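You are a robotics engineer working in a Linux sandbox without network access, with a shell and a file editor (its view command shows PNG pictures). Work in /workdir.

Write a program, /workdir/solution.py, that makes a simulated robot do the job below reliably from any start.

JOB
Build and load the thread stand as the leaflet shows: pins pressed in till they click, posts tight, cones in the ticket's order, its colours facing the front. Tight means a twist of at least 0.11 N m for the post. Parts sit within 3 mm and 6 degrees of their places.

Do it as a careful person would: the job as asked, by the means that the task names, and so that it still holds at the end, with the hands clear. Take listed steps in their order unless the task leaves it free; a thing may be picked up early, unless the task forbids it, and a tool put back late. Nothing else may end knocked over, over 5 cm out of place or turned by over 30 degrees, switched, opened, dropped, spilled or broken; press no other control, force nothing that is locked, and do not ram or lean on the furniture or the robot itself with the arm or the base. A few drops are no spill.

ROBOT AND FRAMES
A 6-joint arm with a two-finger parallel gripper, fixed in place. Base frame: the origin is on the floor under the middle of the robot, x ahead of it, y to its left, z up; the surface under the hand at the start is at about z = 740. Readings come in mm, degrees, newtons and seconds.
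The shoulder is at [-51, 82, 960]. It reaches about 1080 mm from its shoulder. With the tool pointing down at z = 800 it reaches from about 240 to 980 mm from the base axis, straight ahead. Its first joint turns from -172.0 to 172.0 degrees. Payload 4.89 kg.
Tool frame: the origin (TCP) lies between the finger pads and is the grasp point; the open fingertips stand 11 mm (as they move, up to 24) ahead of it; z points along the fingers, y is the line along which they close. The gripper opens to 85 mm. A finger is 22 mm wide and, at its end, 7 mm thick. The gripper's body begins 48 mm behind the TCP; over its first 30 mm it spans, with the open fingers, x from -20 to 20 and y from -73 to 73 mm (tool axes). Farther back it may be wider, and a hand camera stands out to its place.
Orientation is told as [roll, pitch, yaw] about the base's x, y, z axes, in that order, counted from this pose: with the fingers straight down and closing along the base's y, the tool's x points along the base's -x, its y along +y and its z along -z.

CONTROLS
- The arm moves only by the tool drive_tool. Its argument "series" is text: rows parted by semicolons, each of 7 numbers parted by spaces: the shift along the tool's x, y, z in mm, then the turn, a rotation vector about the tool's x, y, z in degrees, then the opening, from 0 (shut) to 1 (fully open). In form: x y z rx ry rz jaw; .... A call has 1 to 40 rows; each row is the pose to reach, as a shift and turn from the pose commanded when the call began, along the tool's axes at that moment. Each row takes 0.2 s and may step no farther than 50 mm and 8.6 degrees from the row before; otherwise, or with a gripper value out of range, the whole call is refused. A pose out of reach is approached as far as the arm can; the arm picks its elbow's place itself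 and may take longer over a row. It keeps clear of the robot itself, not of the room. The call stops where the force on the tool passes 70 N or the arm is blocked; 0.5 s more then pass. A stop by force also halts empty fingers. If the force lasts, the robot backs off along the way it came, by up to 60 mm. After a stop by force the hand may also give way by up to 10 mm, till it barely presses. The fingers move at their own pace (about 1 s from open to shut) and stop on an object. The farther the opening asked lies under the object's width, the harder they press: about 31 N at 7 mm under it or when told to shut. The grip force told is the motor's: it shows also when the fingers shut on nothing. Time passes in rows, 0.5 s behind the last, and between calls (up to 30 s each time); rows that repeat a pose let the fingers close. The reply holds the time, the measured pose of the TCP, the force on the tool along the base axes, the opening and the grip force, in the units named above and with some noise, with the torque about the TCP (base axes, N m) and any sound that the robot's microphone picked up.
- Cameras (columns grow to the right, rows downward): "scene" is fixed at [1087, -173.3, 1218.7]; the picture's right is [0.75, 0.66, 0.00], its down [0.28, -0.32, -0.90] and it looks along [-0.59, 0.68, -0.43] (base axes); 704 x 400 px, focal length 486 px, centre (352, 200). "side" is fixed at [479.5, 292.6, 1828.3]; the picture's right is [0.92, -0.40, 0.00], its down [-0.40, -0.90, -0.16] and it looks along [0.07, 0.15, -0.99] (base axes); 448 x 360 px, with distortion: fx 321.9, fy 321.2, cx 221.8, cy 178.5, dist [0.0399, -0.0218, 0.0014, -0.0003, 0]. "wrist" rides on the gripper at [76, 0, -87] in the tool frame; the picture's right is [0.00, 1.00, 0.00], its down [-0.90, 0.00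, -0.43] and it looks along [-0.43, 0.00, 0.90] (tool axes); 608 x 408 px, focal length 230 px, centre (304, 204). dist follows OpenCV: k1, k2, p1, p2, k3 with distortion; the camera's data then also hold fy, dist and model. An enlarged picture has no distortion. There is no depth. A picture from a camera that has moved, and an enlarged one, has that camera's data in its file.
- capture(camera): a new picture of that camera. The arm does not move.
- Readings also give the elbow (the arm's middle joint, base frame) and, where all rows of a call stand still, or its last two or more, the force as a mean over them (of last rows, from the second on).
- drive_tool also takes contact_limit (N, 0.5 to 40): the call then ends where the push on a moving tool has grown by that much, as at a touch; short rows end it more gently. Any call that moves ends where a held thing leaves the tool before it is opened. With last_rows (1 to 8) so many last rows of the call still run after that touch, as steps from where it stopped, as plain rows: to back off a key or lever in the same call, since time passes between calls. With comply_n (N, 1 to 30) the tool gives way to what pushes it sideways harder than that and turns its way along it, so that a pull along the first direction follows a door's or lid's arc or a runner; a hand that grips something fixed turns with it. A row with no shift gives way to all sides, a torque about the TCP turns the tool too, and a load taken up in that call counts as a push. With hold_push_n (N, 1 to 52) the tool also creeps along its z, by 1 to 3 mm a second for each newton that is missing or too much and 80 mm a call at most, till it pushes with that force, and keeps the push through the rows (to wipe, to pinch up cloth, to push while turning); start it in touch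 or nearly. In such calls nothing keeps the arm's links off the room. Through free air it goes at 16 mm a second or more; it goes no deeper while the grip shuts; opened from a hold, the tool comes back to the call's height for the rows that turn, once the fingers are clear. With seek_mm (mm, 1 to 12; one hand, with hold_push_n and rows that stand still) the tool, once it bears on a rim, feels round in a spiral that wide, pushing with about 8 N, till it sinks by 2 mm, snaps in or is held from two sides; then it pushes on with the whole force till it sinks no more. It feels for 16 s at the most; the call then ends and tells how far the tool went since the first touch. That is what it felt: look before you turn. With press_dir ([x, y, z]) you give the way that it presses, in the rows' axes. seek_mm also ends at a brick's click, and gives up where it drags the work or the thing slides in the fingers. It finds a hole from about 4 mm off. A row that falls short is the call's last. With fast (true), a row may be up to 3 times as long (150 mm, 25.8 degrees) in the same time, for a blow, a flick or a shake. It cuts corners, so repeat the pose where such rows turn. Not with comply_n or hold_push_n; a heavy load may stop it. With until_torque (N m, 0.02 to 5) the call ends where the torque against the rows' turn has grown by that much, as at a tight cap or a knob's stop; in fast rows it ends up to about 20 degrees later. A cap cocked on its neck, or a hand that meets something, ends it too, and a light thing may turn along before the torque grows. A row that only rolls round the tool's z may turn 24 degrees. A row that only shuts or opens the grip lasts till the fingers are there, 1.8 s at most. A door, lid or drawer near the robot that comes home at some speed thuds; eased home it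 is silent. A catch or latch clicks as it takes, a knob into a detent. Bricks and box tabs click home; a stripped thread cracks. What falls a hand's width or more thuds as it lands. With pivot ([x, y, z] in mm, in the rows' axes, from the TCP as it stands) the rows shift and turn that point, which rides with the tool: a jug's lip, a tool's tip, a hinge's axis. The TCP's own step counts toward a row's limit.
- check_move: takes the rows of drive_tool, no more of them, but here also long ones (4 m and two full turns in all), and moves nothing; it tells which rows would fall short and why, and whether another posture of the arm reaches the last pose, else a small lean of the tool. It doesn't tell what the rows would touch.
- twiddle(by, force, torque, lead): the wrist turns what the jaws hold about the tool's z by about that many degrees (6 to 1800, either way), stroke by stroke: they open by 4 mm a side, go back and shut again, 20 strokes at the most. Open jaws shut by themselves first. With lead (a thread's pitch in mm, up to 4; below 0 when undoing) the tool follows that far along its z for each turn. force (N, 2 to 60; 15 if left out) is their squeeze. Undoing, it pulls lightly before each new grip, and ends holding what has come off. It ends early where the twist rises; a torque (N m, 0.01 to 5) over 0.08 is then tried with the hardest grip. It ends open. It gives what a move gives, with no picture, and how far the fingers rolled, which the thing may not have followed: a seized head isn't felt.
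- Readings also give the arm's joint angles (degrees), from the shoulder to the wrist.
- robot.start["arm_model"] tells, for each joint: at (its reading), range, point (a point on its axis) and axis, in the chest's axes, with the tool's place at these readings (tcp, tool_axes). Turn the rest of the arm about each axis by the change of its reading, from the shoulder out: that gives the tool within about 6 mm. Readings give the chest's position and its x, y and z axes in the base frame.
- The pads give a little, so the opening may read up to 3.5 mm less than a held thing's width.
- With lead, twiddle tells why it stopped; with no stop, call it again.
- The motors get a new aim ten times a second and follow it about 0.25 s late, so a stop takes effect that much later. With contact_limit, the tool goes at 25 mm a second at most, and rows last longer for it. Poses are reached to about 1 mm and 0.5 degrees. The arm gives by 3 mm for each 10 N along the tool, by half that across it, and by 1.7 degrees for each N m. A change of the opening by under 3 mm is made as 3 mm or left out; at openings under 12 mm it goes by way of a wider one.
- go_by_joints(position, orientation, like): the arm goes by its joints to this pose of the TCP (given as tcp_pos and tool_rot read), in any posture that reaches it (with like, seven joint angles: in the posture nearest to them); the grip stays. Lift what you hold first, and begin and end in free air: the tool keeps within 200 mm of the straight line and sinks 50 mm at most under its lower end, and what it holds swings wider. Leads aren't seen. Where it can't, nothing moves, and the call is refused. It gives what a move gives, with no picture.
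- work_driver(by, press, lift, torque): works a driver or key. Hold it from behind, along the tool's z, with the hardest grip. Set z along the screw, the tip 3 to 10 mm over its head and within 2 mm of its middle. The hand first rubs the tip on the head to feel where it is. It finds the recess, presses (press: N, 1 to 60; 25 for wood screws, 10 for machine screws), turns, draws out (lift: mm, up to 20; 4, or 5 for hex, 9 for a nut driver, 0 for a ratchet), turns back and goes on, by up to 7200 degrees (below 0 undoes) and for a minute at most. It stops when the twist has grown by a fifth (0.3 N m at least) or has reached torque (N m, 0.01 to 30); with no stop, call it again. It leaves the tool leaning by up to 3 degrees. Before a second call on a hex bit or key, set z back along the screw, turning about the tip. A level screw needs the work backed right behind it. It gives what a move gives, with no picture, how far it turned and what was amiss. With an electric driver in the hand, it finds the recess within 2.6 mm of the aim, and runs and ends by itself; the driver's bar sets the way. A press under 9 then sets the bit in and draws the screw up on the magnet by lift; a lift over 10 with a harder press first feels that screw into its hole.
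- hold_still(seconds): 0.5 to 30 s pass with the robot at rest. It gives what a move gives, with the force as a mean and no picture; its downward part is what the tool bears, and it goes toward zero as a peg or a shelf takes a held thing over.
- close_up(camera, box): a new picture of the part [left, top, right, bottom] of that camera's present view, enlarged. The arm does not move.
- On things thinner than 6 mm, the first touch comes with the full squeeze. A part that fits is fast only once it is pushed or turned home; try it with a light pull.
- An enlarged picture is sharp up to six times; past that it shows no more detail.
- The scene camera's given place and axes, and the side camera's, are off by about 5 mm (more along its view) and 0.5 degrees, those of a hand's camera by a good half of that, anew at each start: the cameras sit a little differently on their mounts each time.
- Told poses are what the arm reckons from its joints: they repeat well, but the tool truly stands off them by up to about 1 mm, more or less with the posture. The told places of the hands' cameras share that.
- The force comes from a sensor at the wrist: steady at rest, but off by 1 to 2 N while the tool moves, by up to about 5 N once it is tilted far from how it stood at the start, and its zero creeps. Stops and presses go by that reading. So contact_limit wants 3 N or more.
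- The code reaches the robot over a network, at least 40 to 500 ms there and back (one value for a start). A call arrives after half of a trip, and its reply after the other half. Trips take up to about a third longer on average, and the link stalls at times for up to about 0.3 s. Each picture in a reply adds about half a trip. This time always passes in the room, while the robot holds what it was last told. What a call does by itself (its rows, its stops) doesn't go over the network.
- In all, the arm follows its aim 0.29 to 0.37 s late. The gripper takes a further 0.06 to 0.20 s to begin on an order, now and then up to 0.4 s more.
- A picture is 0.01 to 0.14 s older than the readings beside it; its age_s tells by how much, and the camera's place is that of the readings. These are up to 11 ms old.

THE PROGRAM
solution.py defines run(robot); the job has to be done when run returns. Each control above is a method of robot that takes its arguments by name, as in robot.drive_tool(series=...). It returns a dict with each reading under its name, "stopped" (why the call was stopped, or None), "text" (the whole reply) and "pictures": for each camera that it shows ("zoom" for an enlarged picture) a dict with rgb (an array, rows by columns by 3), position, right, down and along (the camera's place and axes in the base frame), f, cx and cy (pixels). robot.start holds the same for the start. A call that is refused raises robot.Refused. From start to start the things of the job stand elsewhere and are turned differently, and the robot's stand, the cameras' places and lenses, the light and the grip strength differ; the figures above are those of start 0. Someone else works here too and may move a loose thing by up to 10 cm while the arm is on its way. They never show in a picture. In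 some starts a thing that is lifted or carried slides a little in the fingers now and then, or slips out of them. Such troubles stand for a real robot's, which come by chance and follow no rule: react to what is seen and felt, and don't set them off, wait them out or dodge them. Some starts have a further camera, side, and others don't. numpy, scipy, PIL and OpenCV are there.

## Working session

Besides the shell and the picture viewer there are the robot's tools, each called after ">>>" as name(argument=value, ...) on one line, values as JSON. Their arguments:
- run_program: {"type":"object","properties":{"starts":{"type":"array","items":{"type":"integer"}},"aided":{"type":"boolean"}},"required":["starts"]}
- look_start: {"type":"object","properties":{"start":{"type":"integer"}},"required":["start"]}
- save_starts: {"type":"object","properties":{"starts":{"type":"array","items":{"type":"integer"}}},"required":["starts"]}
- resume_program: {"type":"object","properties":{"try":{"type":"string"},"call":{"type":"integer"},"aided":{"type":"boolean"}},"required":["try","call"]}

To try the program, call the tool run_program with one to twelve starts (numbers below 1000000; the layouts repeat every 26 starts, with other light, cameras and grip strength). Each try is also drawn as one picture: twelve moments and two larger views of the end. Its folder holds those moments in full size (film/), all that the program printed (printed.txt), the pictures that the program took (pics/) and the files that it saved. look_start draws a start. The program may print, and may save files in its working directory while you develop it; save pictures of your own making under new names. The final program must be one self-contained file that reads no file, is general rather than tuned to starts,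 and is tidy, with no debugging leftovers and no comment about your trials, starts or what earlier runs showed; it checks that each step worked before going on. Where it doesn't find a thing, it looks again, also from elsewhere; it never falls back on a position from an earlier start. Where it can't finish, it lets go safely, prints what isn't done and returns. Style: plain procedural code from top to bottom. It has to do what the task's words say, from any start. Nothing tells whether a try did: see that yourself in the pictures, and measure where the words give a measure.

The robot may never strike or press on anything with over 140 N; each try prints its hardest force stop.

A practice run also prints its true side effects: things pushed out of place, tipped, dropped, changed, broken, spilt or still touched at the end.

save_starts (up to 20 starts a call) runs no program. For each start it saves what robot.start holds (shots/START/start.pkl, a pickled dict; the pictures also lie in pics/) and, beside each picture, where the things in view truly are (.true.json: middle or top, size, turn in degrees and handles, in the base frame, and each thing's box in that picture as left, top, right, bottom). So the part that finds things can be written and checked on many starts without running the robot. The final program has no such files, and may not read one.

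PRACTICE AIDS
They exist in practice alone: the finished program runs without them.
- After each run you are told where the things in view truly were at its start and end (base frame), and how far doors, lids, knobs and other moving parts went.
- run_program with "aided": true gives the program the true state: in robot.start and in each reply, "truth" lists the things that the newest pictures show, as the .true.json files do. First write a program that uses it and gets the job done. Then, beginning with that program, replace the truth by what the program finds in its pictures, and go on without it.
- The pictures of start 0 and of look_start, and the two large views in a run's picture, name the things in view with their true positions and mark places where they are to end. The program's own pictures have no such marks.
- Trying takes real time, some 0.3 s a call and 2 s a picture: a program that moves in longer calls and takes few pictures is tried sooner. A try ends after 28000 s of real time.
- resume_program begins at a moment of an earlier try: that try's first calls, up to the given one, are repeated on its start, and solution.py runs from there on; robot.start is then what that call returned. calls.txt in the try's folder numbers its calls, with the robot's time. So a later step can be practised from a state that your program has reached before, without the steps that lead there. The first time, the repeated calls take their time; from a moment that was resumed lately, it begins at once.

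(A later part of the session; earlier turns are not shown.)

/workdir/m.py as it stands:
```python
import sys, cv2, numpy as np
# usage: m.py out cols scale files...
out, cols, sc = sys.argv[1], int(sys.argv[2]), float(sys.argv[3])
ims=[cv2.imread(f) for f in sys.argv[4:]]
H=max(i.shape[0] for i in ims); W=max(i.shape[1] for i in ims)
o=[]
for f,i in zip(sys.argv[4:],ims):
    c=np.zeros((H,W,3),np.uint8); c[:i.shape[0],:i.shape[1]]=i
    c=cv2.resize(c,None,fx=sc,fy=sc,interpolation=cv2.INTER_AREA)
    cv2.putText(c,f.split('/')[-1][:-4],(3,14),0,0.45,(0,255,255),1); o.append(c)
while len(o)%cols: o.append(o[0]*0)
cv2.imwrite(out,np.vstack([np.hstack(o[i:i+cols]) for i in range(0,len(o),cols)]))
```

```bash
cd /workdir && cat src/g_lost.py src/h_handle.py | grep -v '#D$'
```

```text
# ---------------------------------------------------------------- finding a part that has fallen

UNSURE = 0.4
UPRIGHT_EDGES = {"pin": pin_edges, "post": post_edges, "seat": seat_edges, "cone": cone_edges, "rail": rail_edges,
                 "ticket": racked_ticket_edges}


def ramp(value, low, high):
    return np.clip((value - low) / (high - low), 0, 1)


def scale_of(pic):
    """Pixels to the millimetre, near the table."""
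    return 0.9 * pic["f"] / (pic["eye"][2, 3] - TABLE)


def cover(pic, solids):
    """The pixels that these solids take up; each comes with the pose of its thing."""
    mask = np.zeros_like(pic["clear"])
    for pose, (place, half, _) in solids:
        corners = project(pic, apply(pose @ place, brick(half[0], half[1], -half[2], half[2])))
        cv2.fillConvexPoly(mask, cv2.convexHull(np.clip(corners, -9999, 9999).astype(np.int32)), 1)
    return mask


def off_leaflet(pic):
    return 1 - cover(pic, [(pose_of(thing), solid) for thing in state.things if thing["kind"] == "leaflet" for solid in SOLIDS["leaflet"][:2]])


def tint_of(pic):
    return cv2.GaussianBlur(pic["log"], (0, 0), 1.2) - state.table


def hue_match(tint, colour):
    hues, own = tint[..., ::2] - tint[..., 1:2], colour[::2] - colour[1]
    share = hues @ own / (own @ own)
    return ramp(share, 0.3, 0.6) * ramp(np.linalg.norm(hues - share[..., None] * own, axis=-1) / np.linalg.norm(own), 0.5, 0.3)


def likeness(pic, part):
    """How much each pixel looks like this part, from 0 to 1."""
    tint = tint_of(pic)
    light, red, blue = tint.mean(-1), tint[..., 0] - tint[..., 1], tint[..., 2] - tint[..., 1]
    steel = ramp(blue, 0.02, 0.05) * ramp(blue, 0.16, 0.12) * ramp(np.abs(red), 0.12, 0.08) * ramp(light, 0.42, 0.3) * ramp(light, -0.9, -0.7)
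    if part["kind"] == "pin":
        return steel
    if part["kind"] == "post":
        wide, narrow = (cv2.getStructuringElement(cv2.MORPH_ELLIPSE, (2 * int(mm * scale_of(pic)) + 1,) * 2) for mm in (6.5, 4))
        return np.maximum(steel, cv2.dilate(ramp(cv2.morphologyEx(light, cv2.MORPH_TOPHAT, wide), 0.2, 0.4), narrow))
    if part["kind"] == "seat":
        return ramp(light, -0.3, -0.5) * ramp(np.ptp(tint, axis=-1), 0.25, 0.15)
    if part["kind"] == "rail":
        return ramp(blue, 0.15, 0.3) * ramp(red, 0.02, 0.08)
    if part["kind"] == "cone":
        return hue_match(tint, part["colour"])
    base = cover(pic, [(base_pose(), SOLIDS["base"][0])])
    paper, back = ramp(tint.min(-1), 0.1, 0.25) * (1 - (1 - UNSURE) * base), ramp(red - blue, 0.04, 0.07) * ramp(red, 0.14, 0.1)
    return np.max([paper, back, ramp(np.ptp(tint, axis=-1), 0.2, 0.35) * ~is_wood(tint)], axis=0) * off_leaflet(pic)


def add_matte(pic, part):
    """Notes where the picture may show the part; behind the hand and the known things that is unsure."""
    known = cover(pic, [(pose_of(thing), solid) for thing in state.things
                        for solid in SOLIDS[thing["kind"]][thing["kind"] in ("base", "holder", "leaflet", "stand"):]])
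    matte = likeness(pic, part).astype(np.float32)
    pic["matte"] = np.where(pic["clear"] < 0.5, UNSURE, np.where(known > 0.5, np.minimum(matte, UNSURE), matte))


def read_matte(pic, pixels, blur):
    return np.nan_to_num(sample(cv2.GaussianBlur(pic["matte"], (0, 0), blur * scale_of(pic)), pixels), nan=UNSURE)


def add_grain(pic):
    """Notes which way the picture's edges run, as a doubled angle; faint edges count like strong ones."""
    smooth = cv2.GaussianBlur(pic["log"], (0, 0), 1.0)
    slope = cv2.Sobel(smooth, -1, 1, 0) + 1j * cv2.Sobel(smooth, -1, 0, 1)
    square = (slope ** 2).sum(-1)
    field = cv2.GaussianBlur(np.dstack([square.real, square.imag, (np.abs(slope) ** 2).sum(-1)]), (0, 0), 1.2)
    pic["grain"] = field[..., :2] / (field[..., 2:] + np.median(field[..., 2])) * pic["clear"][..., None]


def alignment(pics, model, pose, offsets=np.zeros((1, 3))):
    """How well the pictures' edges run along the model's, for each offset from this pose."""
    total = 0
    for pic in pics:
        points, _, normals, _ = lay_out(pic, model, pose)
        doubled = np.column_stack([normals[:, 0] ** 2 - normals[:, 1] ** 2, 2 * normals.prod(1)])
        total += np.nan_to_num((sample(pic["grain"], project(pic, apply(pose, points + offsets[:, None]))) * doubled).sum(-1)).mean(1)
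    return total / len(pics)


def scatter(poses, kind, mm, count):
    """Random poses that move a part by about mm from these; the first stays as it is."""
    poses = poses[np.arange(count) % len(poses)].copy()
    size = state.dice.random((count, 1)) ** 0.5
    size[0] = 0
    half = np.ptp(np.vstack(PIECES[kind]), axis=0) / 2
    angles = mm / np.array([half[1:].max(), half[::2].max(), np.inf if kind in ROUND else half[:2].max()])
    poses[:, :3, :3] = poses[:, :3, :3] @ Rotation.from_rotvec(size * state.dice.normal(0, angles, (count, 3))).as_matrix()
    poses[:, :3, 3] += size * state.dice.normal(0, mm, (count, 3))
    return poses


def placed(poses, points):
    return points @ poses[:, :3, :3].transpose(0, 2, 1) + poses[:, None, :3, 3]


def chords(places, kind, count):
    """Random poses amid these places, with the part's length along the line between two of them."""
    a, b = places[state.dice.integers(len(places), size=(2, count))] + state.dice.normal(0, 2, (2, count, 3))
    across = np.cross(b - a, state.dice.normal(0, 1, (count, 3)))
    axes = np.stack([b - a, across, np.cross(b - a, across)], -1)
    poses = np.tile(np.eye(4), (count, 1, 1))
    poses[:, :3, :3] = np.roll(axes / np.linalg.norm(axes, axis=1, keepdims=True), -(kind in ROUND), -1)
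    poses[:, :3, 3] = (a + b) / 2
    return poses


def body_points(kind):
    """Points spread through a part, about its middle."""
    lengths = [np.ptp(piece, axis=0).max() for piece in PIECES[kind]]
    points = []
    for piece, length in zip(PIECES[kind], lengths):
        count = 4 + int(36 * length / sum(lengths))
        a, b = piece[state.dice.integers(len(piece), size=(2, count))]
        points.append(0.9 * (a + (b - a) * state.dice.random((count, 1))) + 0.1 * piece.mean(0))
    return np.vstack(points) - MIDDLES[kind]


def climb(poses, kind, worth):
    """(worth, pose) of the best pose that a random search reaches from these."""
    for mm, count in ((1, len(poses)), (8, 4000), (5, 3000), (3, 2000), (2, 2000)):
        poses = scatter(poses, kind, mm, count)
        scores = worth(poses)
        poses = poses[np.argsort(-scores)[:count // 100]]
    return scores.max(), poses[0]


def sight_lines(pic, poses):
    """The direction to the camera, in the axes of each of these poses."""
    sight = np.einsum("ni,nij->nj", pic["eye"][:3, 3] - poses[:, :3, 3], poses[:, :3, :3])
    return sight / np.linalg.norm(sight, axis=1, keepdims=True)


def rough_poses(pics, kind, around, reach):
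    """Poses of the part's middle that cover most of its mattes."""
    def covered(poses):
        points = placed(poses, body)
        return sum(np.linalg.norm(sight_lines(pic, poses) / body.std(0), axis=1) * (read_matte(pic, project(pic, points), 1.5).mean(1) - 0.45)
                   for pic in pics) - 1e9 * (points[..., 2].min(1) < TABLE - 6)

    ticks = np.arange(-reach, reach, 4.0)
    places = np.stack(np.meshgrid(around[0] + ticks, around[1] + ticks, TABLE + np.arange(4, 195 if kind == "rail" else 130, 4.0)), -1)
    scores = np.prod([read_matte(pic, project(pic, places), 2) + 0.1 for pic in pics], axis=0)
    places = places.reshape(-1, 3)[np.argsort(-scores.ravel())[:8000]]
    places = places[gap_to_all(places) > 1]
    body = body_points(kind)
    found = []
    while len(places) > 3 and len(found) < 6:
        near = np.linalg.norm(places - places[0], axis=1) < 15 + 0.5 * np.ptp(body, axis=0).max()
        found.append(climb(chords(places[near][:2500 if kind == "rail" else 600], kind, 10000), kind, covered))
        places = places[~near]
    return [pose for _, pose in sorted(found, key=lambda option: -option[0])[:3]]


def settle(pics, kind, pose):
    """Brings a pose of the part's middle to where its outline fits best and it rests on something. Gives (score, pose of its foot)."""
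    to_foot = shift(*-MIDDLES[kind])
    model, spheres = moved_model(lambda eye: silhouette(kind, eye), to_foot), beads_at(to_foot, PART_BEADS[kind])
    for mm in (6, 5, 4, 3, 2, 2, 1.5, 1, 1, 0.7, 0.5):
        poses = scatter(pose[None], kind, mm, 300)
        width, scores = np.clip(mm, 1.0, 3.0), 0
        for pic in pics:
            points, _, normals, contrast = lay_out(pic, model, pose)
            pixels, step = project(pic, placed(poses, points)), normals * scale_of(pic)
            inside, outside = read_matte(pic, np.array([pixels + (width + 1) * step, pixels - (width + 1) * step]), width / 2)
            image = cv2.GaussianBlur(pic["log"], (0, 0), max(0.8, width / 4 * scale_of(pic)))
            scores += (inside - outside + 0.5 * agreement(image, pixels, step, contrast, width / 2)).mean(1) / len(pics)
        scores -= 0.5 * (kind == "rail") * np.abs(poses[:, 2, 1:3]).min(1)
        tipped = (poses[:, 2, 2] < 0.98) | (kind not in ROUND)
        room = (gap_to_all(placed(poses, spheres[:, :3]), most=30.0) - spheres[:, 3]).min(1)
        best = np.argmax(scores - tipped * (0.03 * np.clip(-room, 0, 10) + 0.006 * (poses[:, 2, 3] - pose[2, 3])))
        pose = poses[best]
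    score = scores[best] - 0.03 * tipped[best] - 0.02 * min(max(room[best], -room[best] * tipped[best]), 15)
    return (score + alignment(pics, model, pose)[0]) / 2, pose @ to_foot


def face_rail(pics, pose):
    """A rail's outline leaves two faces for its eyelets: takes the one where they shine, or else the hidden one."""
    def shine(option):
        rings = np.vstack([ring(4, 12.5, EITHER, 8, x)[:, :3] for x in HOLES])
        steps = [np.nan_to_num(np.subtract(*sample(pic["log"], project(pic, apply(option, [rings, rings + [15, 0, 0]])))))
                 for pic in pics if unit(apply(inverse(option), pic["eye"][:3, 3]))[2] > 0.25]
        return sum(np.percentile(step[:, 1], 60) - 0.15 for step in steps)

    return max((pose @ shift(x, 0, 6) @ turn(x=flip) @ shift(z=-6) for x in sorted(range(-12, 13, 2), key=abs) for flip in (0, 180)), key=shine)


def face_ticket(pics, pose):
    """A ticket's outline leaves four ways for its print: takes the one that reads right, or else one that hides it."""
    def reads(option):
        return sum(in_order(patch_colours(pic, option)) - 0.3 for pic in pics if unit(apply(inverse(option), pic["eye"][:3, 3]))[1] < -0.25)

    return max((pose @ shift(z=24) @ turn(*half) @ shift(z=-24) for half in np.vstack([np.zeros(3), 180 * np.eye(3)])),
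               key=lambda option: reads(option) + 0.01 * option[2, 2])


def stand_upright(pics, kind, pose):
    """Fits the edges of the part standing upright about here. Gives (score, pose)."""
    pose = shift(*apply(pose, MIDDLES[kind]) - MIDDLES[kind]) @ turn(z=heading(pose[:2, 0]))
    pose = refine(pics, UPRIGHT_EDGES[kind], pose, (5, 5, 5, 0, 0, 0 if kind in ROUND else 2), 3.0)
    return np.mean([match(pic, UPRIGHT_EDGES[kind], pose) for pic in pics]), pose


def standing_posts(pics, around, reach):
    """An upright post mirrors what is round it, so it is sought by its edges alone."""
    def model(eye):
        return np.vstack([silhouette("post", eye), ring(10.8, 149, EITHER)])

    found = []
    tiles, ticks = np.arange(-(reach // 60), reach // 60 + 1) * 60, np.arange(-30, 30, 1.5)
    offsets = np.array([(x, y, 0) for x in ticks for y in ticks])
    for x, y, z in itertools.product(tiles, tiles, (0, 4, 20, 25)):
        pose = shift(around[0] + x, around[1] + y, TABLE + z)
        scores = alignment(pics, model, pose, offsets)
        pose = pose @ shift(*offsets[scores.argmax()])
        gaps = gap_to_all(apply(pose, [(0, 0, 0), (0, 0, 30), (0, 0, 100)]))
        if gaps[0] < 3 < gaps[1:].min():
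            found.append((scores.max(), pose))
    return found


def colour_rows(pic):
    """Where a picture shows the ticket's four colours in a row: places along the lines of sight to the row's ends."""
    firsts, lasts = (cv2.connectedComponentsWithStats(np.uint8(hue > 0.5))[3][1:] for hue in pic["hues"][::3])
    for row in (np.linspace(a, b, 4) for a in firsts for b in lasts if 10 < np.linalg.norm(a - b) / scale_of(pic) < 80):
        if all(hue[round(y), round(x)] > 0.5 for hue, (x, y) in zip(pic["hues"], row)):
            rays = np.column_stack([(row[::3] - pic["centre"]) / pic["f"], np.ones(2)]) @ pic["eye"][:3, :3].T
            yield np.vstack([pic["eye"][:3, 3] + np.outer((TABLE + np.arange(0, 110, 2) - pic["eye"][2, 3]) / ray[2], ray) for ray in rays])


def printed_tickets(pics):
    """The ticket may be as pale as what is behind it, so it is also sought by its print alone."""
    inner = np.array([(x, -1, z) for x in (-4, 4) for z in (-6, 0, 7.5)])
    outer = np.array([(x, -1, z) for x in (-3, 3) for z in (-11, 12.5)] + [(-9, -1, 0), (9, -1, 0)])

    def shown(poses):
        steps = [[np.nan_to_num(sample(hue, project(pic, placed(poses, np.vstack([inner, outer]) + (x, 0, 0))))) @ np.repeat([1, -1], 6) / 6
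                  for hue, x in zip(pic["hues"], PATCHES)] for pic in pics]
        return sum(ramp(-sight_lines(pic, poses)[:, 1], 0.05, 0.25) * (np.mean(step, axis=0) - 0.1) for pic, step in zip(pics, steps))

    def model(eye):
        return np.vstack([silhouette("ticket", eye)] + [print_edges(eye)] * bool(unit(eye)[1] < -0.15))

    found = []
    for pic in pics:
        pic["hues"] = [np.float32(hue_match(tint_of(pic), colour) * off_leaflet(pic)) for colour in state.order]
    for places in itertools.islice((places for pic in pics for places in colour_rows(pic)), 8):
        pose = climb(chords(places, "ticket", 30000), "ticket", shown)[1] @ shift(*-MIDDLES["ticket"])
        pose = refine(pics, model, pose, (5, 5, 5, 10, 10, 10), 2.5)
        scores = [match(pic, print_edges, pose) for pic in pics if unit(apply(inverse(pose), pic["eye"][:3, 3]))[1] < -0.2]
        if max(scores, default=0) > 0.55:
            found.append((max(scores) + 0.2 * sum(scores), pose))
    return found


def best_pose(pics, part, around, reach):
    """(score, pose) of what looks most like the part within reach of this point."""
    kind = part["kind"]
    for pic in pics:
        add_matte(pic, part)
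        add_grain(pic)
    found = [settle(pics, kind, pose @ turn(x=flip)) for pose in rough_poses(pics, kind, around, reach)
             for flip in (0, 180 if kind in ROUND else 90)]
    found += standing_posts(pics, around, reach) if kind == "post" else printed_tickets(pics) if kind == "ticket" else []
    score, pose = max(found, key=lambda option: option[0], default=(0, None))
    if score > 0 and kind not in ROUND:
        pose = face_rail(pics, pose) if kind == "rail" else face_ticket(pics, pose)
    return score, pose


def views(point, size):
    """Close pictures of what lies within size of this point, from four sides."""
    pics = []
    for u, v in ((0, -190), (190, -30), (0, 70), (-190, -30)):
< truncated lines 286-369 >
...None if it has none.
    A slanted hand reaches farther."""
    kind, pose, grip = part["kind"], pose_of(part), GRIPS[part["kind"]]
    sight = beads(CAMERA[:3, 3] * 0.85, CAMERA[:3, 3] * 0.3 + [0, 0, grip.rise], 4) if kind in ROUND else np.zeros((0, 4))
    rolls = (0, 5, -5, 10, -10, 16, -16) if kind == "rail" else (0,)
    options = []
    for lean in (0, 7, 14, 21, 28, -10) + (35, 42, 49, 56) * (kind in ROUND):
        at_goal = 12 if kind == "ticket" else plan_place(kind, inverse(grasp_pose(kind, np.eye(4), 0, lean)), grip.width, goal)[0]
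        for angle, roll in itertools.product(range(0, 360, 15 if kind in ROUND else 180), rolls):
            yaw = angle + (base_yaw() if kind in ROUND else heading(pose[:2, 0]))
            path = column(grasp_pose(kind, pose, yaw, lean, roll), grip.rise + 10)
            room = clearance(path, hand_beads(grip.open), [part, part["on"]]) if all(map(reachable, path)) else -1
            if room > 0:
                room = min(room, clearance(path[-2:-1], np.vstack([BODY_BEADS, sight]), [part]) + 4)
                slant = abs(lean) / 5 + abs(roll) + abs(wrap(yaw - base_yaw())) / 90
                options.append((min(room, 11) + np.clip(at_goal, -20, 8) - slant, (yaw, lean, roll)))
    return best_of(options)[1]


def locate(part):
    """Measures an upright part from close by. A long one that has been moved along itself still matches in part."""
    kind, pose = part["kind"], pose_of(part)
    if kind == "rail":
        pic = wide_picture()
    else:
        pic = close_picture(apply(pose, UPRIGHT_EDGES[kind](apply(inverse(pose), hand_now()[:3, 3]))[:, :3]))
    seen, score = fit(pic, UPRIGHT_EDGES[kind], pose, 12 if kind == "rail" else 5, 0 if kind in ROUND else 2, 0.7)
    offsets = [0] if kind in ROUND else [0, *range(6, 120, 2), *range(-6, -120, -2)]
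    if score < GRIPS[kind].match or max(offsets, key=lambda x: match(pic, UPRIGHT_EDGES[kind], seen @ shift(x), 1.0)) != 0:
        miss(part, f"the {kind} is not where it was seen")
    return seen


def miss(part, why):
    """After a first miss the bench is looked over again; after more, the part is searched for."""
    part["misses"] = part.get("misses", 0) + 1
    if state.setbacks:
        lose(part, pose_of(part))
    raise Trouble(why)


def pinch(part, pose, grasp, width, rise):
    """Comes down on the part that stands at this pose, shuts the fingers and lifts it."""
    kind, opening = part["kind"], state.opening
    if feel(grasp, 5.0) and hand_now()[2, 3] > grasp[2, 3] + 2.5:
        withdraw(rise)
        miss(part, f"the fingers met something on the way to the {kind}")
    held = inverse(hand_now()) @ pose
    held[1, 3] += (inverse(grasp) @ hand_now())[1, 3]
    set_opening(0.0 if width < 45 else width - 12)
    if abs(state.reply["grip_width"] - width) > min(3.5, width / 2):
        set_opening(opening)
        withdraw(rise)
        miss(part, f"the fingers did not close on the {kind}")
    forget(part)
    state.held, state.opening = dict(part, on=None, pose=held, misses=0), 0.0
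    move(raised(state.aim, rise), 10.0)


def take_upright(part, yaw, lean, roll):
    kind, grip, pose = part["kind"], GRIPS[part["kind"]], pose_of(part)
    travel(raised(grasp_pose(kind, pose, yaw, lean, roll), grip.rise), grip.open)
    seen = locate(part)
    grasp = grasp_pose(kind, seen, yaw + wrap(heading(seen[:2, 0]) - heading(pose[:2, 0])), lean, roll)
    move(raised(grasp, grip.rise - 5))
    pinch(part, seen, grasp, grip.width, grip.rise)


# ---------------------------------------------------------------- taking a fallen part and standing it up

# Where a round part may be pinched across its axis, best first: height and width.
WAISTS = {"pin": [(35, 12), (46, 12), (23, 12), (54, 12)], "post": [(86, 14), (108, 14), (62, 14), (140, 22)],
          "seat": [(12, 25), (2.5, 44)], "cone": [(38, 41), (57, 38.5)]}
# From which tilt a part comes upright by itself when it is let go.
RIGHTING = {"pin": 3, "post": 3, "seat": 45, "cone": 12, "rail": 0, "ticket": 0}
# Where on the pads that may be: across, back from the tips, and how weak a hold it is.
PAD_POINTS = ((0, 13, 0), (4.5, 6.5, 0.4), (-4.5, 6.5, 0.4), (0, 3.7, 0.6), (7.3, 3.7, 1), (-7.3, 3.7, 1))
# A flat ticket is too thin for that: it is caught by the very tips, which then rub on what it lies on.
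TIP_POINTS = ((0, 3, 0), (9.5, 2.5, 0), (-9.5, 2.5, 0))
MOST_SWING = 55.0


def pinches(kind, pose):
    """The ways to pinch a part that lies like this: (point, closing direction, width, drawback)."""
    if kind == "rail":
        ways = [((x, 0, 6), axis, width, abs(x) / 40) for x in (0, -45, 45, -100, 100, -145, 145)
                for axis, width in (((0, 1, 0), 22), ((0, 0, 1), 12))]
    elif kind == "ticket":
        ways = [((x, 0, z), (0, 1, 0), 2, 0) for x, z in ((0, 35), (0, 13), (-18, 24), (18, 24), (0, 41))]
        ways += [((0, 0, z), (1, 0, 0), 60, abs(z - 36) / 10) for z in (36, 27, 12)] + [((x, 0, 24), (0, 0, 1), 48, 3) for x in (0, -18, 18)]
    else:
        level = heading(pose[2, :2]) + 90
        ways = [((0, 0, z), turn(z=level + spin)[:3, 0], width, rank) for rank, (z, width) in enumerate(WAISTS[kind]) for spin in range(0, 180, 15)]
        ways += [(MIDDLES[kind], (0, 0, 1), 69, 1)] * (kind == "pin")
    return [(apply(pose, point), side * pose[:3, :3] @ axis, width, drawback)
            for point, axis, width, drawback in ways for side in (1, -1)
            if abs(pose[2, :3] @ axis) < (0.2 if kind == "ticket" and width > 2 else 0.55)]


def swing_to_stand(held):
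    """How far from the vertical the hand is when the part, held like this, is upright."""
    return 180 - tilt_of(held)


def fits_goal(kind, held, width, goal):
    """Whether a fallen part, gripped like this, can go straight to its place."""
    return kind in ("pin", "ticket") and swing_to_stand(held) < MOST_SWING + 3 and plan_place(kind, held, width, goal)[1] is not None


def can_roll(held):
    """Whether the rail is held wrong side up, but square and by an end, so that it can be rolled over on the holder."""
    return held[2, 2] > -0.3 and abs(held[2, 0]) < 0.2 and abs(inverse(held)[0, 3]) > 120


def plan_rescue(part, goal, slack):
    """(hand pose, width, opening) of the best grip on a fallen part: one with room, and if possible one that can stand it up."""
    kind, pose = part["kind"], pose_of(part)
    options = []
    for (point, closing, width, drawback), lean in itertools.product(pinches(kind, pose), (0, 20, -20, 35, -35, 45, -45)):
        across = unit(np.cross(closing, (0, 0, -1)))
        hand = shift(*point)
        hand[:3, :3] = np.column_stack([across, closing, np.cross(across, closing)])
        thin = kind == "ticket" and width > 2
        opening = min(85, width + min(slack, 10 if thin else slack))
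        shut, spread = finger_beads(width), hand_beads(opening)
        for x, z, weakness in TIP_POINTS if thin else PAD_POINTS:
            grasp = hand @ turn(y=lean) @ shift(-x, 0, z - finger_length(width))
            eased = raised(grasp, 3.5 * thin)
            room = clearance([eased], shut, [part], TABLE) if reachable(grasp) and reachable(raised(grasp, 90)) else -1
            room = min(room, clearance(column(eased, 90), spread, (), TABLE)) if room > 0 else room
            if room > 0:
                held = inverse(grasp) @ pose
                tilt_left = max(0, swing_to_stand(held) - MOST_SWING)
                ease = 3 * min(room + thin, 2) + 0.4 * min(clearance(column(raised(grasp, 8), 80), spread, [part], TABLE), 10)
                gain = 6 if tilt_left <= RIGHTING[kind] else 6 * can_roll(held) if kind == "rail" else -tilt_left / 20
                worth = ease + gain - drawback - weakness - abs(lean) / 50 - 6 * abs(closing[2])
                options.append((worth + state.dice.normal(0, 0.3 * state.setbacks), (grasp, width, opening)))
    options.sort(key=lambda option: -option[0])
    return best_of([(worth + 4 * fits_goal(kind, inverse(plan[0]) @ pose, plan[1], goal), plan) for worth, plan in options[:16]])[1]


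def lay_flat(part):
    """Sets a pin's or the ticket's pose level on what it lies on, if it does lie level."""
    kind, pose = part["kind"], pose_of(part)
    if kind in ("pin", "ticket") and abs(tilt_of(pose) - 90) < 5 and (kind == "pin" or abs(pose[2, 0]) < 0.09):
        lying = turn(z=heading(pose[:2, 2]) - 90) @ turn(x=-90) @ turn(z=180 * (pose[2, 1] > 0))
        flat = shift(*apply(pose, MIDDLES[kind])) @ lying @ shift(*-MIDDLES[kind])
        gaps = gap_to_all(apply(flat, MIDDLES[kind] + [(0, 0, -15), (0, 0, 15)]) + [0, 0, 2], [part]) - 2 - (6 if kind == "pin" else 1)
        if np.abs(gaps).max() < 3 and np.ptp(gaps) < 0.5:
            part["pose"] = raised(flat, -gaps.mean())


def plan_shove(part):
    """The hand's poses at the start and end of a push that takes the part to where there is more room; None if there is none."""
    kind = part["kind"]
    spheres = beads_at(pose_of(part), PART_BEADS[kind])
    middle, options = spheres[:, :3].mean(0), []
    for angle, length in itertools.product(range(0, 360, 10), (20, 40) if kind == "ticket" else (20, 40, 80, 130)):
        way = turn(z=angle + heading(pose_of(part)[:2, 2 if kind in ROUND else 0]))[:3, 0]
        gaps = gap_to_things(spheres[:, :3] + [0, 0, 4] + np.outer(np.linspace(10, length, 6), way)[:, None], [part], 30.0) - spheres[:, 3]
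        rear = spheres[np.argmin(spheres[:, :3] @ way - spheres[:, 3])]
        if gaps.min() < -2 or on_bench(middle + length * way) < -20:
            continue
        for twisted, aside in itertools.product((90, -90, 0, 180), (0, 6, -6)):
            tips = middle + [0, 0, 7] if kind == "ticket" else rear[:3] - way * (rear[3] + (12 if twisted % 180 else 16))
            start = hand_pose(tips + aside * np.cross(way, (0, 0, 1)), heading(way) + twisted) @ shift(z=2.5 - finger_length(0))
            path = column(start, 60) + between(start, shift(*way * (length + 5)) @ start, 15)
            room = clearance(path, hand_beads(0), [part], TABLE)
            if room > 0 and all(map(reachable, path)):
                options.append((gaps[-1].mean() + min(room, 3) - length / 60 - abs(aside) / 10, (start, path[-1])))
    return best_of(options)[1]


def shove(part, start, end):
    """Pushes a part from behind; the ticket is drawn along under the fingertips."""
    travel(raised(start, 60), 0.0)
    lose(dict(part, misses=0), shift(*(end - start)[:3, 3]) @ pose_of(part))
    forget(part)
    if part["kind"] == "ticket":
        feel(raised(start, -12), 4.0, 2.0)
        drive([state.aim] * 5 + between(state.aim, raised(end, height_over(start)), 1.3), hold_push_n=6)
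    elif not feel(start, 5.0):
        feel(end, 8.0)
    withdraw(30)


def take_fallen(part, goal):
    """Tells whether the part is then held so that it can go straight to its place. One that is hard to get at is first pushed free."""
    lay_flat(part)
    plan = plan_rescue(part, goal, 16) or plan_rescue(part, goal, 8)
    push = plan_shove(part) if plan is None or part.get("misses", 0) > 1 else None
    if push:
        shove(part, *push)
        return False
    if plan is None:
        raise Failure(f"the {part['kind']} lies where the fingers cannot get at it")
    grasp, width, opening = plan
    travel(raised(grasp, 50), opening)
    pinch(part, pose_of(part), grasp, width, 50)
    return fits_goal(part["kind"], state.held["pose"], width, goal)


def on_bench(point):
    """How far this point lies within the area over which the job's things were spread."""
    return cv2.pointPolygonTest(state.bench, (float(point[0]), float(point[1])), True)


def free_spots(size):
    """Places on the table with this much room round them, or nearly; near ones first."""
    spots = [apply(base_pose(), (u, v, -BASE_HEIGHT)) for u in range(-550, 450, 20) for v in range(-250, 250, 20)]
    spots = np.array([spot for spot in spots if on_bench(spot) > 30])
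    worth = gap_to_things(spots, most=size) - np.linalg.norm(spots - state.aim[:3, 3], axis=1) / 25
    chosen = []
    for spot in spots[np.argsort(-worth)]:
        if len(chosen) < 14 and all(np.linalg.norm(spot - other) > 45 for other in chosen):
            chosen.append(spot)
    return chosen


def plan_rest(up, spots, opening, most_swing):
    """The hand's pose that rests the held part on one of these spots, with this side as near to the top as may be."""
    kind, held = state.held["kind"], state.held["pose"]
    swing, axes = np.degrees(np.arccos(np.clip(-up[2], -1, 1))), [unit(np.cross(up, (0, 0, -1)))]
    if swing > 150:
        axes = [side * np.eye(3)[int(kind != "rail")] for side in (1, -1)]
    lay = kind == "pin" or (kind in ("post", "cone") and swing - MOST_SWING > RIGHTING[kind])
    swing = np.clip(swing - 90 * lay, -most_swing, most_swing)
    body, hand = beads_at(held, PART_BEADS[kind]), hand_beads(opening)
    options = []
    for spot, axis, yaw in itertools.product(spots, axes, range(0, 360, 20 if len(spots) > 1 else 5)):
        pose = hand_pose((0, 0, 0), yaw) @ turn(*swing * axis)
        height = max(spot[2] - lowest(beads_at(pose, body)), TABLE + 2 - lowest(beads_at(pose, hand)))
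        pose = shift(*(spot - apply(pose @ held, MIDDLES[kind]))[:2], height) @ pose
        retakes = [hand_pose(spot + [0, 0, 43], heading(-side * (pose @ held)[:2, 2]), side * 45) for side in (1, -1)] if lay else [pose]
        retakes = list(filter(reachable, retakes))
        if retakes and all(map(reachable, column(pose, 110))):
            room = clearance(column(pose, 60) + retakes[:1] + [pose @ shift(z=-35)], hand, table=0)
            inside = min(0, *(on_bench(bead) for bead in apply(pose, body[[0, -1], :3]))) * (len(spots) > 1)
            if room > 2:
                options.append((min(room, 25) + min(clearance([pose], body, table=0), 45) + inside + spot[2] - lowest(beads_at(pose, body)), pose))
    return best_of(options)[1]


def set_down():
    """Stands the held part on a free spot, or lays it there to be taken anew; the ticket is laid face up."""
    part, pose = state.held, None
    kind, held = part["kind"], part["pose"]
    opening = min(85, state.reply["grip_width"] + (22 if kind in ROUND else 12))
    up = -held[:3, 1] if kind == "ticket" else held[:3, 2]
    if kind == "rail":
        pose = plan_rest(up, [apply(pose_of(one("holder")), (0, 0, height_of("holder")))], opening, 72) if can_roll(held) else None
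        up = min((side * face for face in held[:3, 1:3].T for side in (1, -1)), key=lambda face: face[2])
    if pose is None:
        pose = plan_rest(up, free_spots(90.0), opening, 70 if kind == "ticket" else MOST_SWING)
    if pose is None:
        raise Failure(f"there is no room to set the {kind} down")
    travel(raised(pose, 45))
    feel(raised(pose, -min(10, lowest(beads_at(pose, hand_beads(opening))) - TABLE - 2)), 4.0, 2.0)
    lose(part, hand_now() @ held)
    set_opening(opening)
    move(within_reach(state.aim @ shift(z=-35)), 15.0)
```

```bash
cd /workdir && ls runs/055_start133/pics | grep png | sed -n 44,56p; cat src/e_motion.py | grep -v '#D$'
```

```text
181_zoom.png
191_wrist.png
194_zoom.png
203_wrist.png
220_wrist.png
223_zoom.png
231_wrist.png
248_wrist.png
251_zoom.png
260_wrist.png
262_wrist.png
265_zoom.png
267_zoom.png
# ---------------------------------------------------------------- moving the arm

FIRST_AXIS = np.array([60.0, 0.0])
UPPER_ARM, FOREARM, MOST_STRETCH = 425.0, 392.0, 813.0
DOWN = turn(y=180)


def hand_pose(point, yaw, lean=0.0):
    """Fingers down at this point; a lean swings them away from the camera's side."""
    return shift(*point) @ turn(z=yaw) @ DOWN @ turn(y=-lean)


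def wrist_links(pose):
    """For this hand pose: where the wrist's last two axes meet, and the ways its two links lead from there to the forearm."""
    wrist = pose[:3, 3] - 242 * pose[:3, 2]
    out = wrist[:2] - FIRST_AXIS
    first = np.arctan2(out[1], out[0]) - np.arcsin(min(1.0, 134 / np.hypot(*out)))
    across = np.array([np.sin(first), -np.cos(first), 0])
    return wrist, unit(np.cross(pose[:3, 2], across)), across


def arm_beads(pose):
    """Spheres that fill the wrist and the near half of the forearm, for this hand pose."""
    wrist, inward, across = wrist_links(pose)
    end = wrist + 100 * inward + 134 * across
    back = [*FIRST_AXIS, state.shoulder] - end
    span = np.linalg.norm(back)
    bend = np.arccos(np.clip((span ** 2 + FOREARM ** 2 - UPPER_ARM ** 2) / (2 * span * FOREARM), -1, 1))
    forearm = np.cos(bend) * back / span + np.sin(bend) * unit(np.cross(back, np.cross((0, 0, 1), back)))
    return np.array([(*(end - along * across), 58) for along in (0, 74, 149)] + [(*(end + along * forearm), 46) for along in (70, 125, 180, 235)])


def arm_strain(pose):
    """How far the arm is stretched for this pose, and its last joint's angle."""
    wrist, inward, across = wrist_links(pose)
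    return (np.linalg.norm(wrist + 100 * inward + 134 * across - [*FIRST_AXIS, state.shoulder]),
            heading([inward @ pose[:3, 0], -inward @ pose[:3, 1]]))


def reachable(pose):
    stretch, last = arm_strain(pose)
    return 260 < stretch < MOST_STRETCH and abs(last) < 155 and lowest(arm_beads(pose)) > TABLE + 15


def within_reach(pose):
    while arm_strain(pose)[0] > MOST_STRETCH + 2:
        inward = FIRST_AXIS - pose[:2, 3]
        pose = shift(*inward * 2 / np.linalg.norm(inward)) @ pose
    return pose


def unfold(pose):
    """A hand pose as place, yaw (counted so that the last joint keeps to its range) and swing."""
    _, _, z, w = Rotation.from_matrix((pose @ DOWN)[:3, :3]).as_quat()
    middle = heading(pose[:2, 3] - FIRST_AXIS) - 12
    yaw = middle + wrap(2 * heading([w, z]) - middle)
    return np.r_[pose[:3, 3], yaw, untwist(turn(z=-yaw) @ pose @ DOWN)[3:5]]


def between(a, b, step=30.0):
    """Poses that lead straight from a to b, a row apart."""
    a, b = unfold(a), unfold(b)
    count = int(np.ceil(max(np.linalg.norm((b - a)[:3]) / step, np.linalg.norm((b - a)[3:]) / 8, 0.01)))
    return [shift(*v[:3]) @ turn(z=v[3]) @ turn(*v[4:]) @ DOWN for v in np.linspace(a, b, count + 1)[1:]]


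def hand_now():
    return shift(*state.reply["tcp_pos"]) @ turn(z=state.reply["tool_rot"][2]) @ turn(y=state.reply["tool_rot"][1]) \
        @ turn(x=state.reply["tool_rot"][0]) @ DOWN


def height_over(pose):
    return hand_now()[2, 3] - pose[2, 3]


def call(control, **arguments):
    try:
        state.reply = {**state.reply, **getattr(state.robot, control)(**arguments)}
    except state.robot.Refused as refusal:
        raise Trouble(f"the robot refused a call: {refusal}") from None
    state.sounds += [text for text in state.reply["text"].splitlines() if text.startswith("heard")]
    return state.reply


def check_grip():
    """Notices when the held part has left the fingers."""
    part = state.held
    if part and ("left the tool" in (state.reply["stopped"] or "") or state.reply["grip_width"] < 0.9):
        state.aim = hand_now()
        lose(part, hand_now() @ part["pose"])
        raise Trouble(f"the {part['kind']} slipped out of the fingers")


def drive(poses, **options):
    """Drives through these poses and tells why the arm stopped short, if it did."""
    while poses:
        rows = [np.r_[untwist(inverse(state.aim) @ pose), state.opening / 85] for pose in poses[:40]]
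        count = next((i for i, row in enumerate(rows) if np.linalg.norm(row[3:6]) > 160), len(rows))
        reply = call("drive_tool", series="; ".join(" ".join(f"{v:.3f}" for v in row) for row in rows[:count]), **options)
        check_grip()
        state.aim, poses = poses[count - 1], poses[count:]
        if reply["stopped"] or "hold_push_n" in options:
            state.aim = hand_now()
            return reply["stopped"]
    error = untwist(inverse(state.aim) @ hand_now())
    if np.linalg.norm(state.reply["force"]) < 4:
        state.aim = state.aim @ twist(error * (1.0 if np.abs(error).max() > 2 else 0.3))
    return None


def glide(poses):
    """Drives through free air."""
    stopped = drive(poses + poses[-1:] * 2)
    if stopped:
        raise Trouble(f"the arm was stopped: {stopped}")


def move(goal, step=30.0):
    glide(between(state.aim, goal, step))


def feel(goal, limit=4.0, step=4.0):
    """Moves gently toward the goal and ends at a touch; tells whether there was one."""
    return drive(between(state.aim, goal, step) + [goal], contact_limit=limit) is not None


def set_opening(opening):
    state.opening = opening
    return drive([state.aim])


def withdraw(by):
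    glide([within_reach(pose) for pose in between(state.aim, raised(state.aim, by), 15)])


def travel(goal, opening=None):
    """Goes straight up, across at the lowest height with room to spare, and straight down."""
    start = state.aim
    opening = state.opening if opening is None else opening
    spheres = np.vstack([moving_beads(state.reply["grip_width"]), finger_beads(opening)])
    for z in np.arange(max(start[2, 3], goal[2, 3]), 1250, 15):
        tops = [raised(pose, z - pose[2, 3]) for pose in (start, goal)]
        across = [within_reach(pose) for pose in tops[:1] + between(*tops)]
        if clearance(across, spheres) > 22:
            break
    if z > start[2, 3] + 1:
        glide([within_reach(pose) for pose in between(start, tops[0], 20)])
    state.opening = opening
    glide(across[1:])
    if z > goal[2, 3] + 1:
        glide([within_reach(pose) for pose in between(tops[1], goal, 20)])


# ---------------------------------------------------------------- looking

def wide_picture():
    pic = develop(call("capture", camera="wrist")["pictures"]["wrist"], state.mount)
    cover_hand(pic, state.reply["grip_width"])
    return pic


def close_picture(points, margin=12.0):
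    """An enlarged picture that takes in these points."""
    lens = state.robot.start["pictures"]["wrist"]
    camera = dict(eye=hand_now() @ CAMERA @ state.mount, f=lens["f"], centre=np.array([lens["cx"], lens["cy"]]))
    pixels = project(camera, np.atleast_2d(points))
    size = 2 * camera["centre"]
    share = np.clip(((np.ptp(pixels, axis=0) + 2 * margin / pixel_size(camera, shift(*np.atleast_2d(points)[0]))) / size).max(), 1 / 6, 0.98)
    middle = np.clip((pixels.min(0) + pixels.max(0)) / 2, size * share / 2, size * (1 - share / 2))
    box = [int(round(v)) for v in (*(middle - size * share / 2), *(middle + size * share / 2))]
    pic = develop(call("close_up", camera="wrist", box=box)["pictures"]["zoom"], state.mount)
    cover_hand(pic, state.reply["grip_width"])
    return pic


def hover(pose):
    """Takes the open hand to this pose, or as near above it as reach and room allow."""
    while clearance([within_reach(pose)], hand_beads(85)) < 25:
        pose = raised(pose, 15)
    travel(within_reach(pose), 85.0)


def look_down(point, yaw, z=1050.0):
    """A wide picture from above this point."""
    hover(hand_pose((*point[:2], z), yaw) @ shift(x=-30))
    return wide_picture()
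```

```bash
cd /workdir && sed -n 278,326p src/g_lost.py | grep -v '#D$'; sed -n 1,50p src/h_handle.py | grep -v '#D$'
```

```text
    if score > 0 and kind not in ROUND:
        pose = face_rail(pics, pose) if kind == "rail" else face_ticket(pics, pose)
    return score, pose


def views(point, size):
    """Close pictures of what lies within size of this point, from four sides."""
    pics = []
    for u, v in ((0, -190), (190, -30), (0, 70), (-190, -30)):
        eye = point + base_pose()[:3, :3] @ (u, v, 0)
        hover(hand_pose((*eye[:2], 1000), base_yaw()) @ shift(x=-CAMERA[0, 3]))
        pics.append(close_picture(point, size))
    return pics


def confirm(part, point):
    """The part's pose, if it lies about this point."""
    kind = part["kind"]
    size = MIDDLES[kind].max() + (185 if kind == "rail" else 35)
    pics = views(point, size)
    score, pose = best_pose(pics, part, point, size)
    if score < (0.6 if kind == "ticket" else 0.47):
        return None
    if tilt_of(pose) < {"pin": 4, "post": 4, "ticket": 0}.get(kind, 12):
        upright_score, upright = stand_upright(pics, kind, pose)
        if upright_score > 0.55:
            return upright
    return pose


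def find_lost():
    """Searches for the lost part, first round where it was last, then all over the bench."""
    part = state.lost
    kind, last = part["kind"], np.r_[apply(part["pose"], MIDDLES[part["kind"]])[:2], TABLE + 25]
    pics = [look_down(point, base_yaw()) for point in (last, base_pose()[:3, 3])]
    check_base(pics[1])
    take_stock(pics, [other for other in LOOSE if other != kind])
    farther = [apply(base_pose(), (u, v, 0)) for u in (-440, -220, 0, 200, 400) for v in (-140, 90)]
    for point in [last] + sorted(farther, key=lambda point: np.linalg.norm(point - last)):
        score, pose = best_pose(views(point, 170), part, point, 170)
        pose = confirm(part, apply(pose, MIDDLES[kind])) if score > 0.35 else None
        if pose is not None:
            state.things.append(dict(part, pose=pose))
            state.lost = None
            return state.things[-1]
    raise Failure(f"the {kind} that fell was not found")
# ---------------------------------------------------------------- taking a part that stands upright

# height: where on the part the pads pinch it; depth: how far ahead of the TCP that is;
# width: how wide it is there; open, loose: openings to approach it and to let it go;
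# rise: from the grip up to free air; entry: from its place up to free air; match: least match from close by.
GRIPS = {kind: SimpleNamespace(**dict(zip("height depth width open loose rise entry match".split(), values))) for kind, values in {
    "pin": (42, 5, 12, 34, 28, 52, 40, 0.65),
    "post": (140, 4, 21.7, 44, 38, 55, 55, 0.45),
    "seat": (11.5, 18, 24.6, 46, 34, 40, 64, 0.55),
    "cone": (50, 14, 39.2, 60, 48, 50, 62, 0.5),
    "rail": (6, 20, 22, 40, 34, 40, 30, 0.36),
    "ticket": (35, 15, 2, 22, 14, 40, 20, 0.55)}.items()}


def column(pose, rise):
    return [raised(pose, by) for by in np.linspace(0, rise, 2 + int(rise / 15))]


def best_of(options):
    """The worth and the rest of the best of these (worth, ...); chance decides between near equals."""
    return max(options, key=lambda option: option[0] + state.dice.normal(0, 0.1 + 0.3 * state.setbacks), default=(-np.inf, None))


def release_opening(kind, width):
    return max(GRIPS[kind].loose, width + 8)


def plan_place(kind, held, width, goal):
    """(worth, hand pose) of the best way to hold the part, gripped like this, at its goal."""
    options = []
    for angle in range(0, 360, {"rail": 180, "ticket": 360}.get(kind, 15)):
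        pose = goal @ turn(z=angle) @ inverse(held)
        path = column(pose, GRIPS[kind].entry)
        room = clearance(path, hand_beads(release_opening(kind, width))) if all(map(reachable, path)) else -np.inf
        if room > -3:
            options.append((min(room, 12) - abs(wrap(unfold(pose)[3] - base_yaw())) / 60, pose))
    return best_of(options)


def grasp_pose(kind, pose, yaw, lean, roll=0.0):
    """A slanted hand takes a low part a little higher, to keep the corners of its fingertips clear."""
    height = GRIPS[kind].height + (kind in ("seat", "rail")) * (0.14 * abs(lean) + 0.2 * abs(roll))
    return hand_pose(apply(pose, (0, 0, height)), yaw, lean) @ turn(x=roll) @ shift(z=-GRIPS[kind].depth)


def plan_grasp(part, goal):
    """The hand's yaw, lean and roll with most room, both where the part stands and where it goes; None if it has none.
    A slanted hand reaches farther."""
    kind, pose, grip = part["kind"], pose_of(part), GRIPS[part["kind"]]
    sight = beads(CAMERA[:3, 3] * 0.85, CAMERA[:3, 3] * 0.3 + [0, 0, grip.rise], 4) if kind in ROUND else np.zeros((0, 4))
```

```bash
cd /workdir && P=runs/055_start133/pics; ls $P | grep png | sed -n 49,60p | tr '\n' ' '; python3 m.py /tmp/m.png 3 0.7 $P/248_wrist.png $P/251_zoom.png $P/260_wrist.png $P/262_wrist.png $P/265_zoom.png $P/267_zoom.png; cat $P/251_zoom.json | head -c 600; echo; cat $P/260_wrist.json | head -c 600; ls runs/055_start133/film
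```

```text
223_zoom.png 231_wrist.png 248_wrist.png 251_zoom.png 260_wrist.png 262_wrist.png 265_zoom.png 267_zoom.png 269_zoom.png 271_zoom.png 273_zoom.png 275_zoom.png {"position": [317.0, 399.2, 895.9], "right": [-0.7109, 0.7033, 0.0015], "down": [0.6338, 0.6397, 0.4349], "along": [0.3048, 0.3101, -0.9005], "f": 1059.3, "cx": 317.8, "cy": 208.6, "age_s": 0.023}
{"position": [337.3, 421.1, 1137.1], "right": [-0.7049, 0.7093, 0.0008], "down": [0.6402, 0.6356, 0.4315], "along": [0.3056, 0.3046, -0.9022], "f": 230.0, "cx": 304.0, "cy": 204.0, "age_s": 0.019}00_0s.png
01_25s.png
02_57s.png
03_105s.png
04_132s.png
05_167s.png
06_214s.png
07_266s.png
08_330s.png
09_606s.png
10_766s.png
11_927s.png
```

View /tmp/m.png

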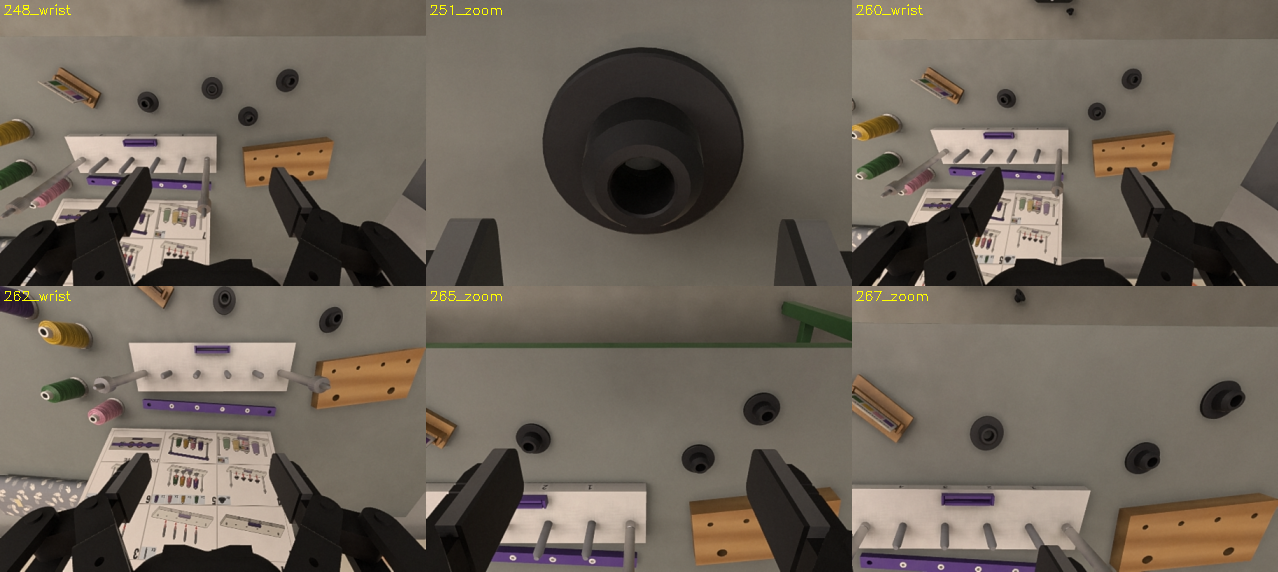

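```bash
cd /workdir && python3 dev/lean.py 055 2>&1 | tail -12; cat dev/lean.py | head -30; grep -h "slipped" runs/*/printed.txt | sort | uniq -c; cat dev/x/drops.py; cat src/z_debug.py
```

```text
120 lean 0.4 mid [0.2 0.1] m0.85 | 121 lean 4.1 mid [ 0.9 -1.4] m0.82 | 122 lean -4.2 mid [-1.2  0.7] m0.87 | 123 lean -0.1 mid [-1.1  0.4] m0.85 | 124 lean -2.4 mid [-1.   1.3] m0.83 | 125 lean 4.1 mid [-0.7 -1.4] m0.82 | 126 lean 0.3 mid [-0.8  0.4] m0.80 | 129 lean 3.5 mid [-1.4 -2.8] m0.82 | 132 lean 4.9 mid [-0.9 -1.5] m0.80 | 133 lean -5.0 mid [0.  2.1] m0.00 | "ticket lean from the last close picture of unaided tries"
import sys; sys.path.insert(0,'/workdir/dev')
from lg import *
g=allsrc(); st=g['state']; globals().update({k:v for k,v in g.items() if not k.startswith('__')})
st.order=pickle.loads(pickle.load(open(W+'runs/044_start75/log.pkl','rb'))['states'][260])[2]['order']
for d in sorted(glob.glob(W+'runs/'+sys.argv[1]+'_*')):
    f=max(glob.glob(d+'/pics/*_zoom.png'),key=lambda f:int(os.path.basename(f).split('_')[0])); pic=develop(shot(f),np.eye(4)); cover_hand(pic,85)
    e=pic['eye']; P=shift(*(e[:3,3]+e[:3,2]*(787-e[2,3])/e[2,2])[:2],760)@turn(z=-45)
    slot,sc=fit(pic,lambda eye:outline(eye,-35.6,35.6,-7,7,14,0,2*PURPLE-BRIGHT),P,12,1,0.7)
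    seen=max((refine([pic],print_edges,slot@turn(x=l),(3,3,.3,20,0,2),2.) for l in (-5,0,5,10)),key=lambda p:match(pic,print_edges,p))
    o=untwist(inverse(slot)@seen); print(d[-3:].strip('t'),f"lean {o[3]:.1f} mid {np.round(apply(inverse(slot)@seen,(0,0,24))[:2],1)} m{match(pic,print_edges,seen):.2f}",end=' | ')
     32 Trying again: the cone slipped out of the fingers
     42 Trying again: the pin slipped out of the fingers
     24 Trying again: the post slipped out of the fingers
     10 Trying again: the rail slipped out of the fingers
     14 Trying again: the seat slipped out of the fingers
     24 Trying again: the ticket slipped out of the fingers
import random
FORCE = dict(at=None, todo={})
_drive, _pinch, _fit_part, _run = drive, pinch, fit_part, run
def drive(poses, **options):
    if state.held is not None and FORCE['at'] is not None:
        if FORCE['at'] < len(poses) or options:
            k = 0 if options else FORCE['at']; FORCE['at'] = None
            ps = [state.aim] * 3 if options else poses[:k + 3][:40]
            wide = min(85, state.reply['grip_width'] + 25)
            rows = [np.r_[untwist(inverse(state.aim) @ p), (0 if i < k else wide) / 85] for i, p in enumerate(ps)]
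            call("drive_tool", series="; ".join(" ".join(f"{v:.3f}" for v in row) for row in rows))
            dbg('FORCED DROP', state.held['kind'], hand_now()[:3, 3])
            state.opening = wide
            state.reply['stopped'] = 'the held thing left the tool'
            check_grip()
        FORCE['at'] -= len(poses)
    return _drive(poses, **options)
def pinch(*a):
    _pinch(*a)
    if FORCE.pop('armed', None):
        FORCE['at'] = random.randint(2, 26)
def fit_part(kind, goal):
    FORCE['armed'] = random.random() < CHANCE.get(kind, 0)
    dbg('=====', kind, goal[0, 3])
    _fit_part(kind, goal)
CHANCE = dict(pin=.25, post=.3, seat=.3, cone=.4, rail=.5, ticket=.5)
def run(robot):
    random.seed(int(robot.start['tcp_pos'][0] * 10) + int(robot.start['pictures']['wrist']['rgb'].sum()))
    _run(robot)
import pickle  #D
LOG = dict(pics=[], notes=[])  #D
NAMES = {'seat': 'cone seat', 'cone': 'embroidery cone', 'rail': 'guide rail', 'ticket': 'colour ticket', 'pin': 'spool pin', 'post': 'post'}  #D
HEIGHT = dict(seat=22, cone=85, rail=12, ticket=48, pin=69, post=165)  #D
def dbg(*a):  #D
    with open('dbg.txt', 'a') as f: print(f"[{LOG.get('n', 0)}]", *[np.round(np.array(v, float), 2).tolist() if isinstance(v, (np.ndarray, float, np.floating)) else v for v in a], file=f)  #D
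def dbg_call(control, arguments):  #D
    LOG['n'] = LOG.get('n', 0) + 1  #D
    r = state.reply  #D
    if r.get('truth') and r.get('pictures'): LOG['truth'] = r['truth']  #D
    heard = [l for l in r['text'].splitlines() if l.startswith('heard')]  #D
    LOG['notes'].append((LOG['n'], control, {k: v for k, v in arguments.items() if k != 'series'}, {k: v for k, v in r.items() if k not in ('pictures', 'truth')}))  #D
    if r.get('stopped') or heard: dbg('   ', control, str(r['stopped'])[:17] + '..' + str(r['stopped'])[-28:], heard, r['tcp_pos'], r['force'], r['grip_width'])  #D
def dbg_pic(pic):  #D
    LOG['pics'].append(dict(n=LOG['n'], mount=state.mount, hand=hand_now(), width=state.reply['grip_width'], truth=state.reply.get('truth'), held=state.held and dict(state.held), things=[(t['kind'], pose_of(t), t['on'] and t['on']['kind']) for t in state.things]))  #D
def dbg_tag(tag, **kw):  #D
    LOG['pics'][-1].update(tag=tag, **kw)  #D
def dbg_err(kind, pose):  #D
    c = [t for t in LOG.get('truth', []) if t['name'] == NAMES.get(kind)]  #D
    if not c: return ''  #D
    mid = apply(pose, (0, 0, HEIGHT[kind] / 2))  #D
    t = min(c, key=lambda t: np.linalg.norm(t['centre'] - mid))  #D
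    return f"e{np.round(mid - t['centre'], 1).tolist()}t{tilt_of(pose):.0f}/{t['tilt']}"  #D
def dbg_world():  #D
    B = inverse(base_pose())  #D
    dbg('base', base_pose()[:2, 3], heading(base_pose()[:2, 0]), ' '.join(f"{t['kind']}{np.round((B @ pose_of(t))[:2, 3]).astype(int).tolist()}{t.get('match', 0):.2f}" for t in state.things if t['on'] is None))  #D
def dbg_save():  #D
    pickle.dump(LOG, open('log.pkl', 'wb'))  #D
def dbg_state(kind, goal):  #D
    LOG.setdefault('states', {})[LOG['n']] = pickle.dumps((kind, goal, {k: v for k, v in vars(state).items() if k not in ('robot', 'reply')}))  #D
```

```bash
cd /workdir && bash dev/ends.sh 055; cat dev/ends.sh
```

```text
#!/bin/bash
# last close picture of each try of a run
fs=""; for d in /workdir/runs/$1_*; do cp $(ls $d/pics/*_zoom.png | sort -V | tail -1) /tmp/$(basename $d).png; fs="$fs /tmp/$(basename $d).png"; done
python3 /workdir/m.py /tmp/m.png 4 0.62 $fs
```

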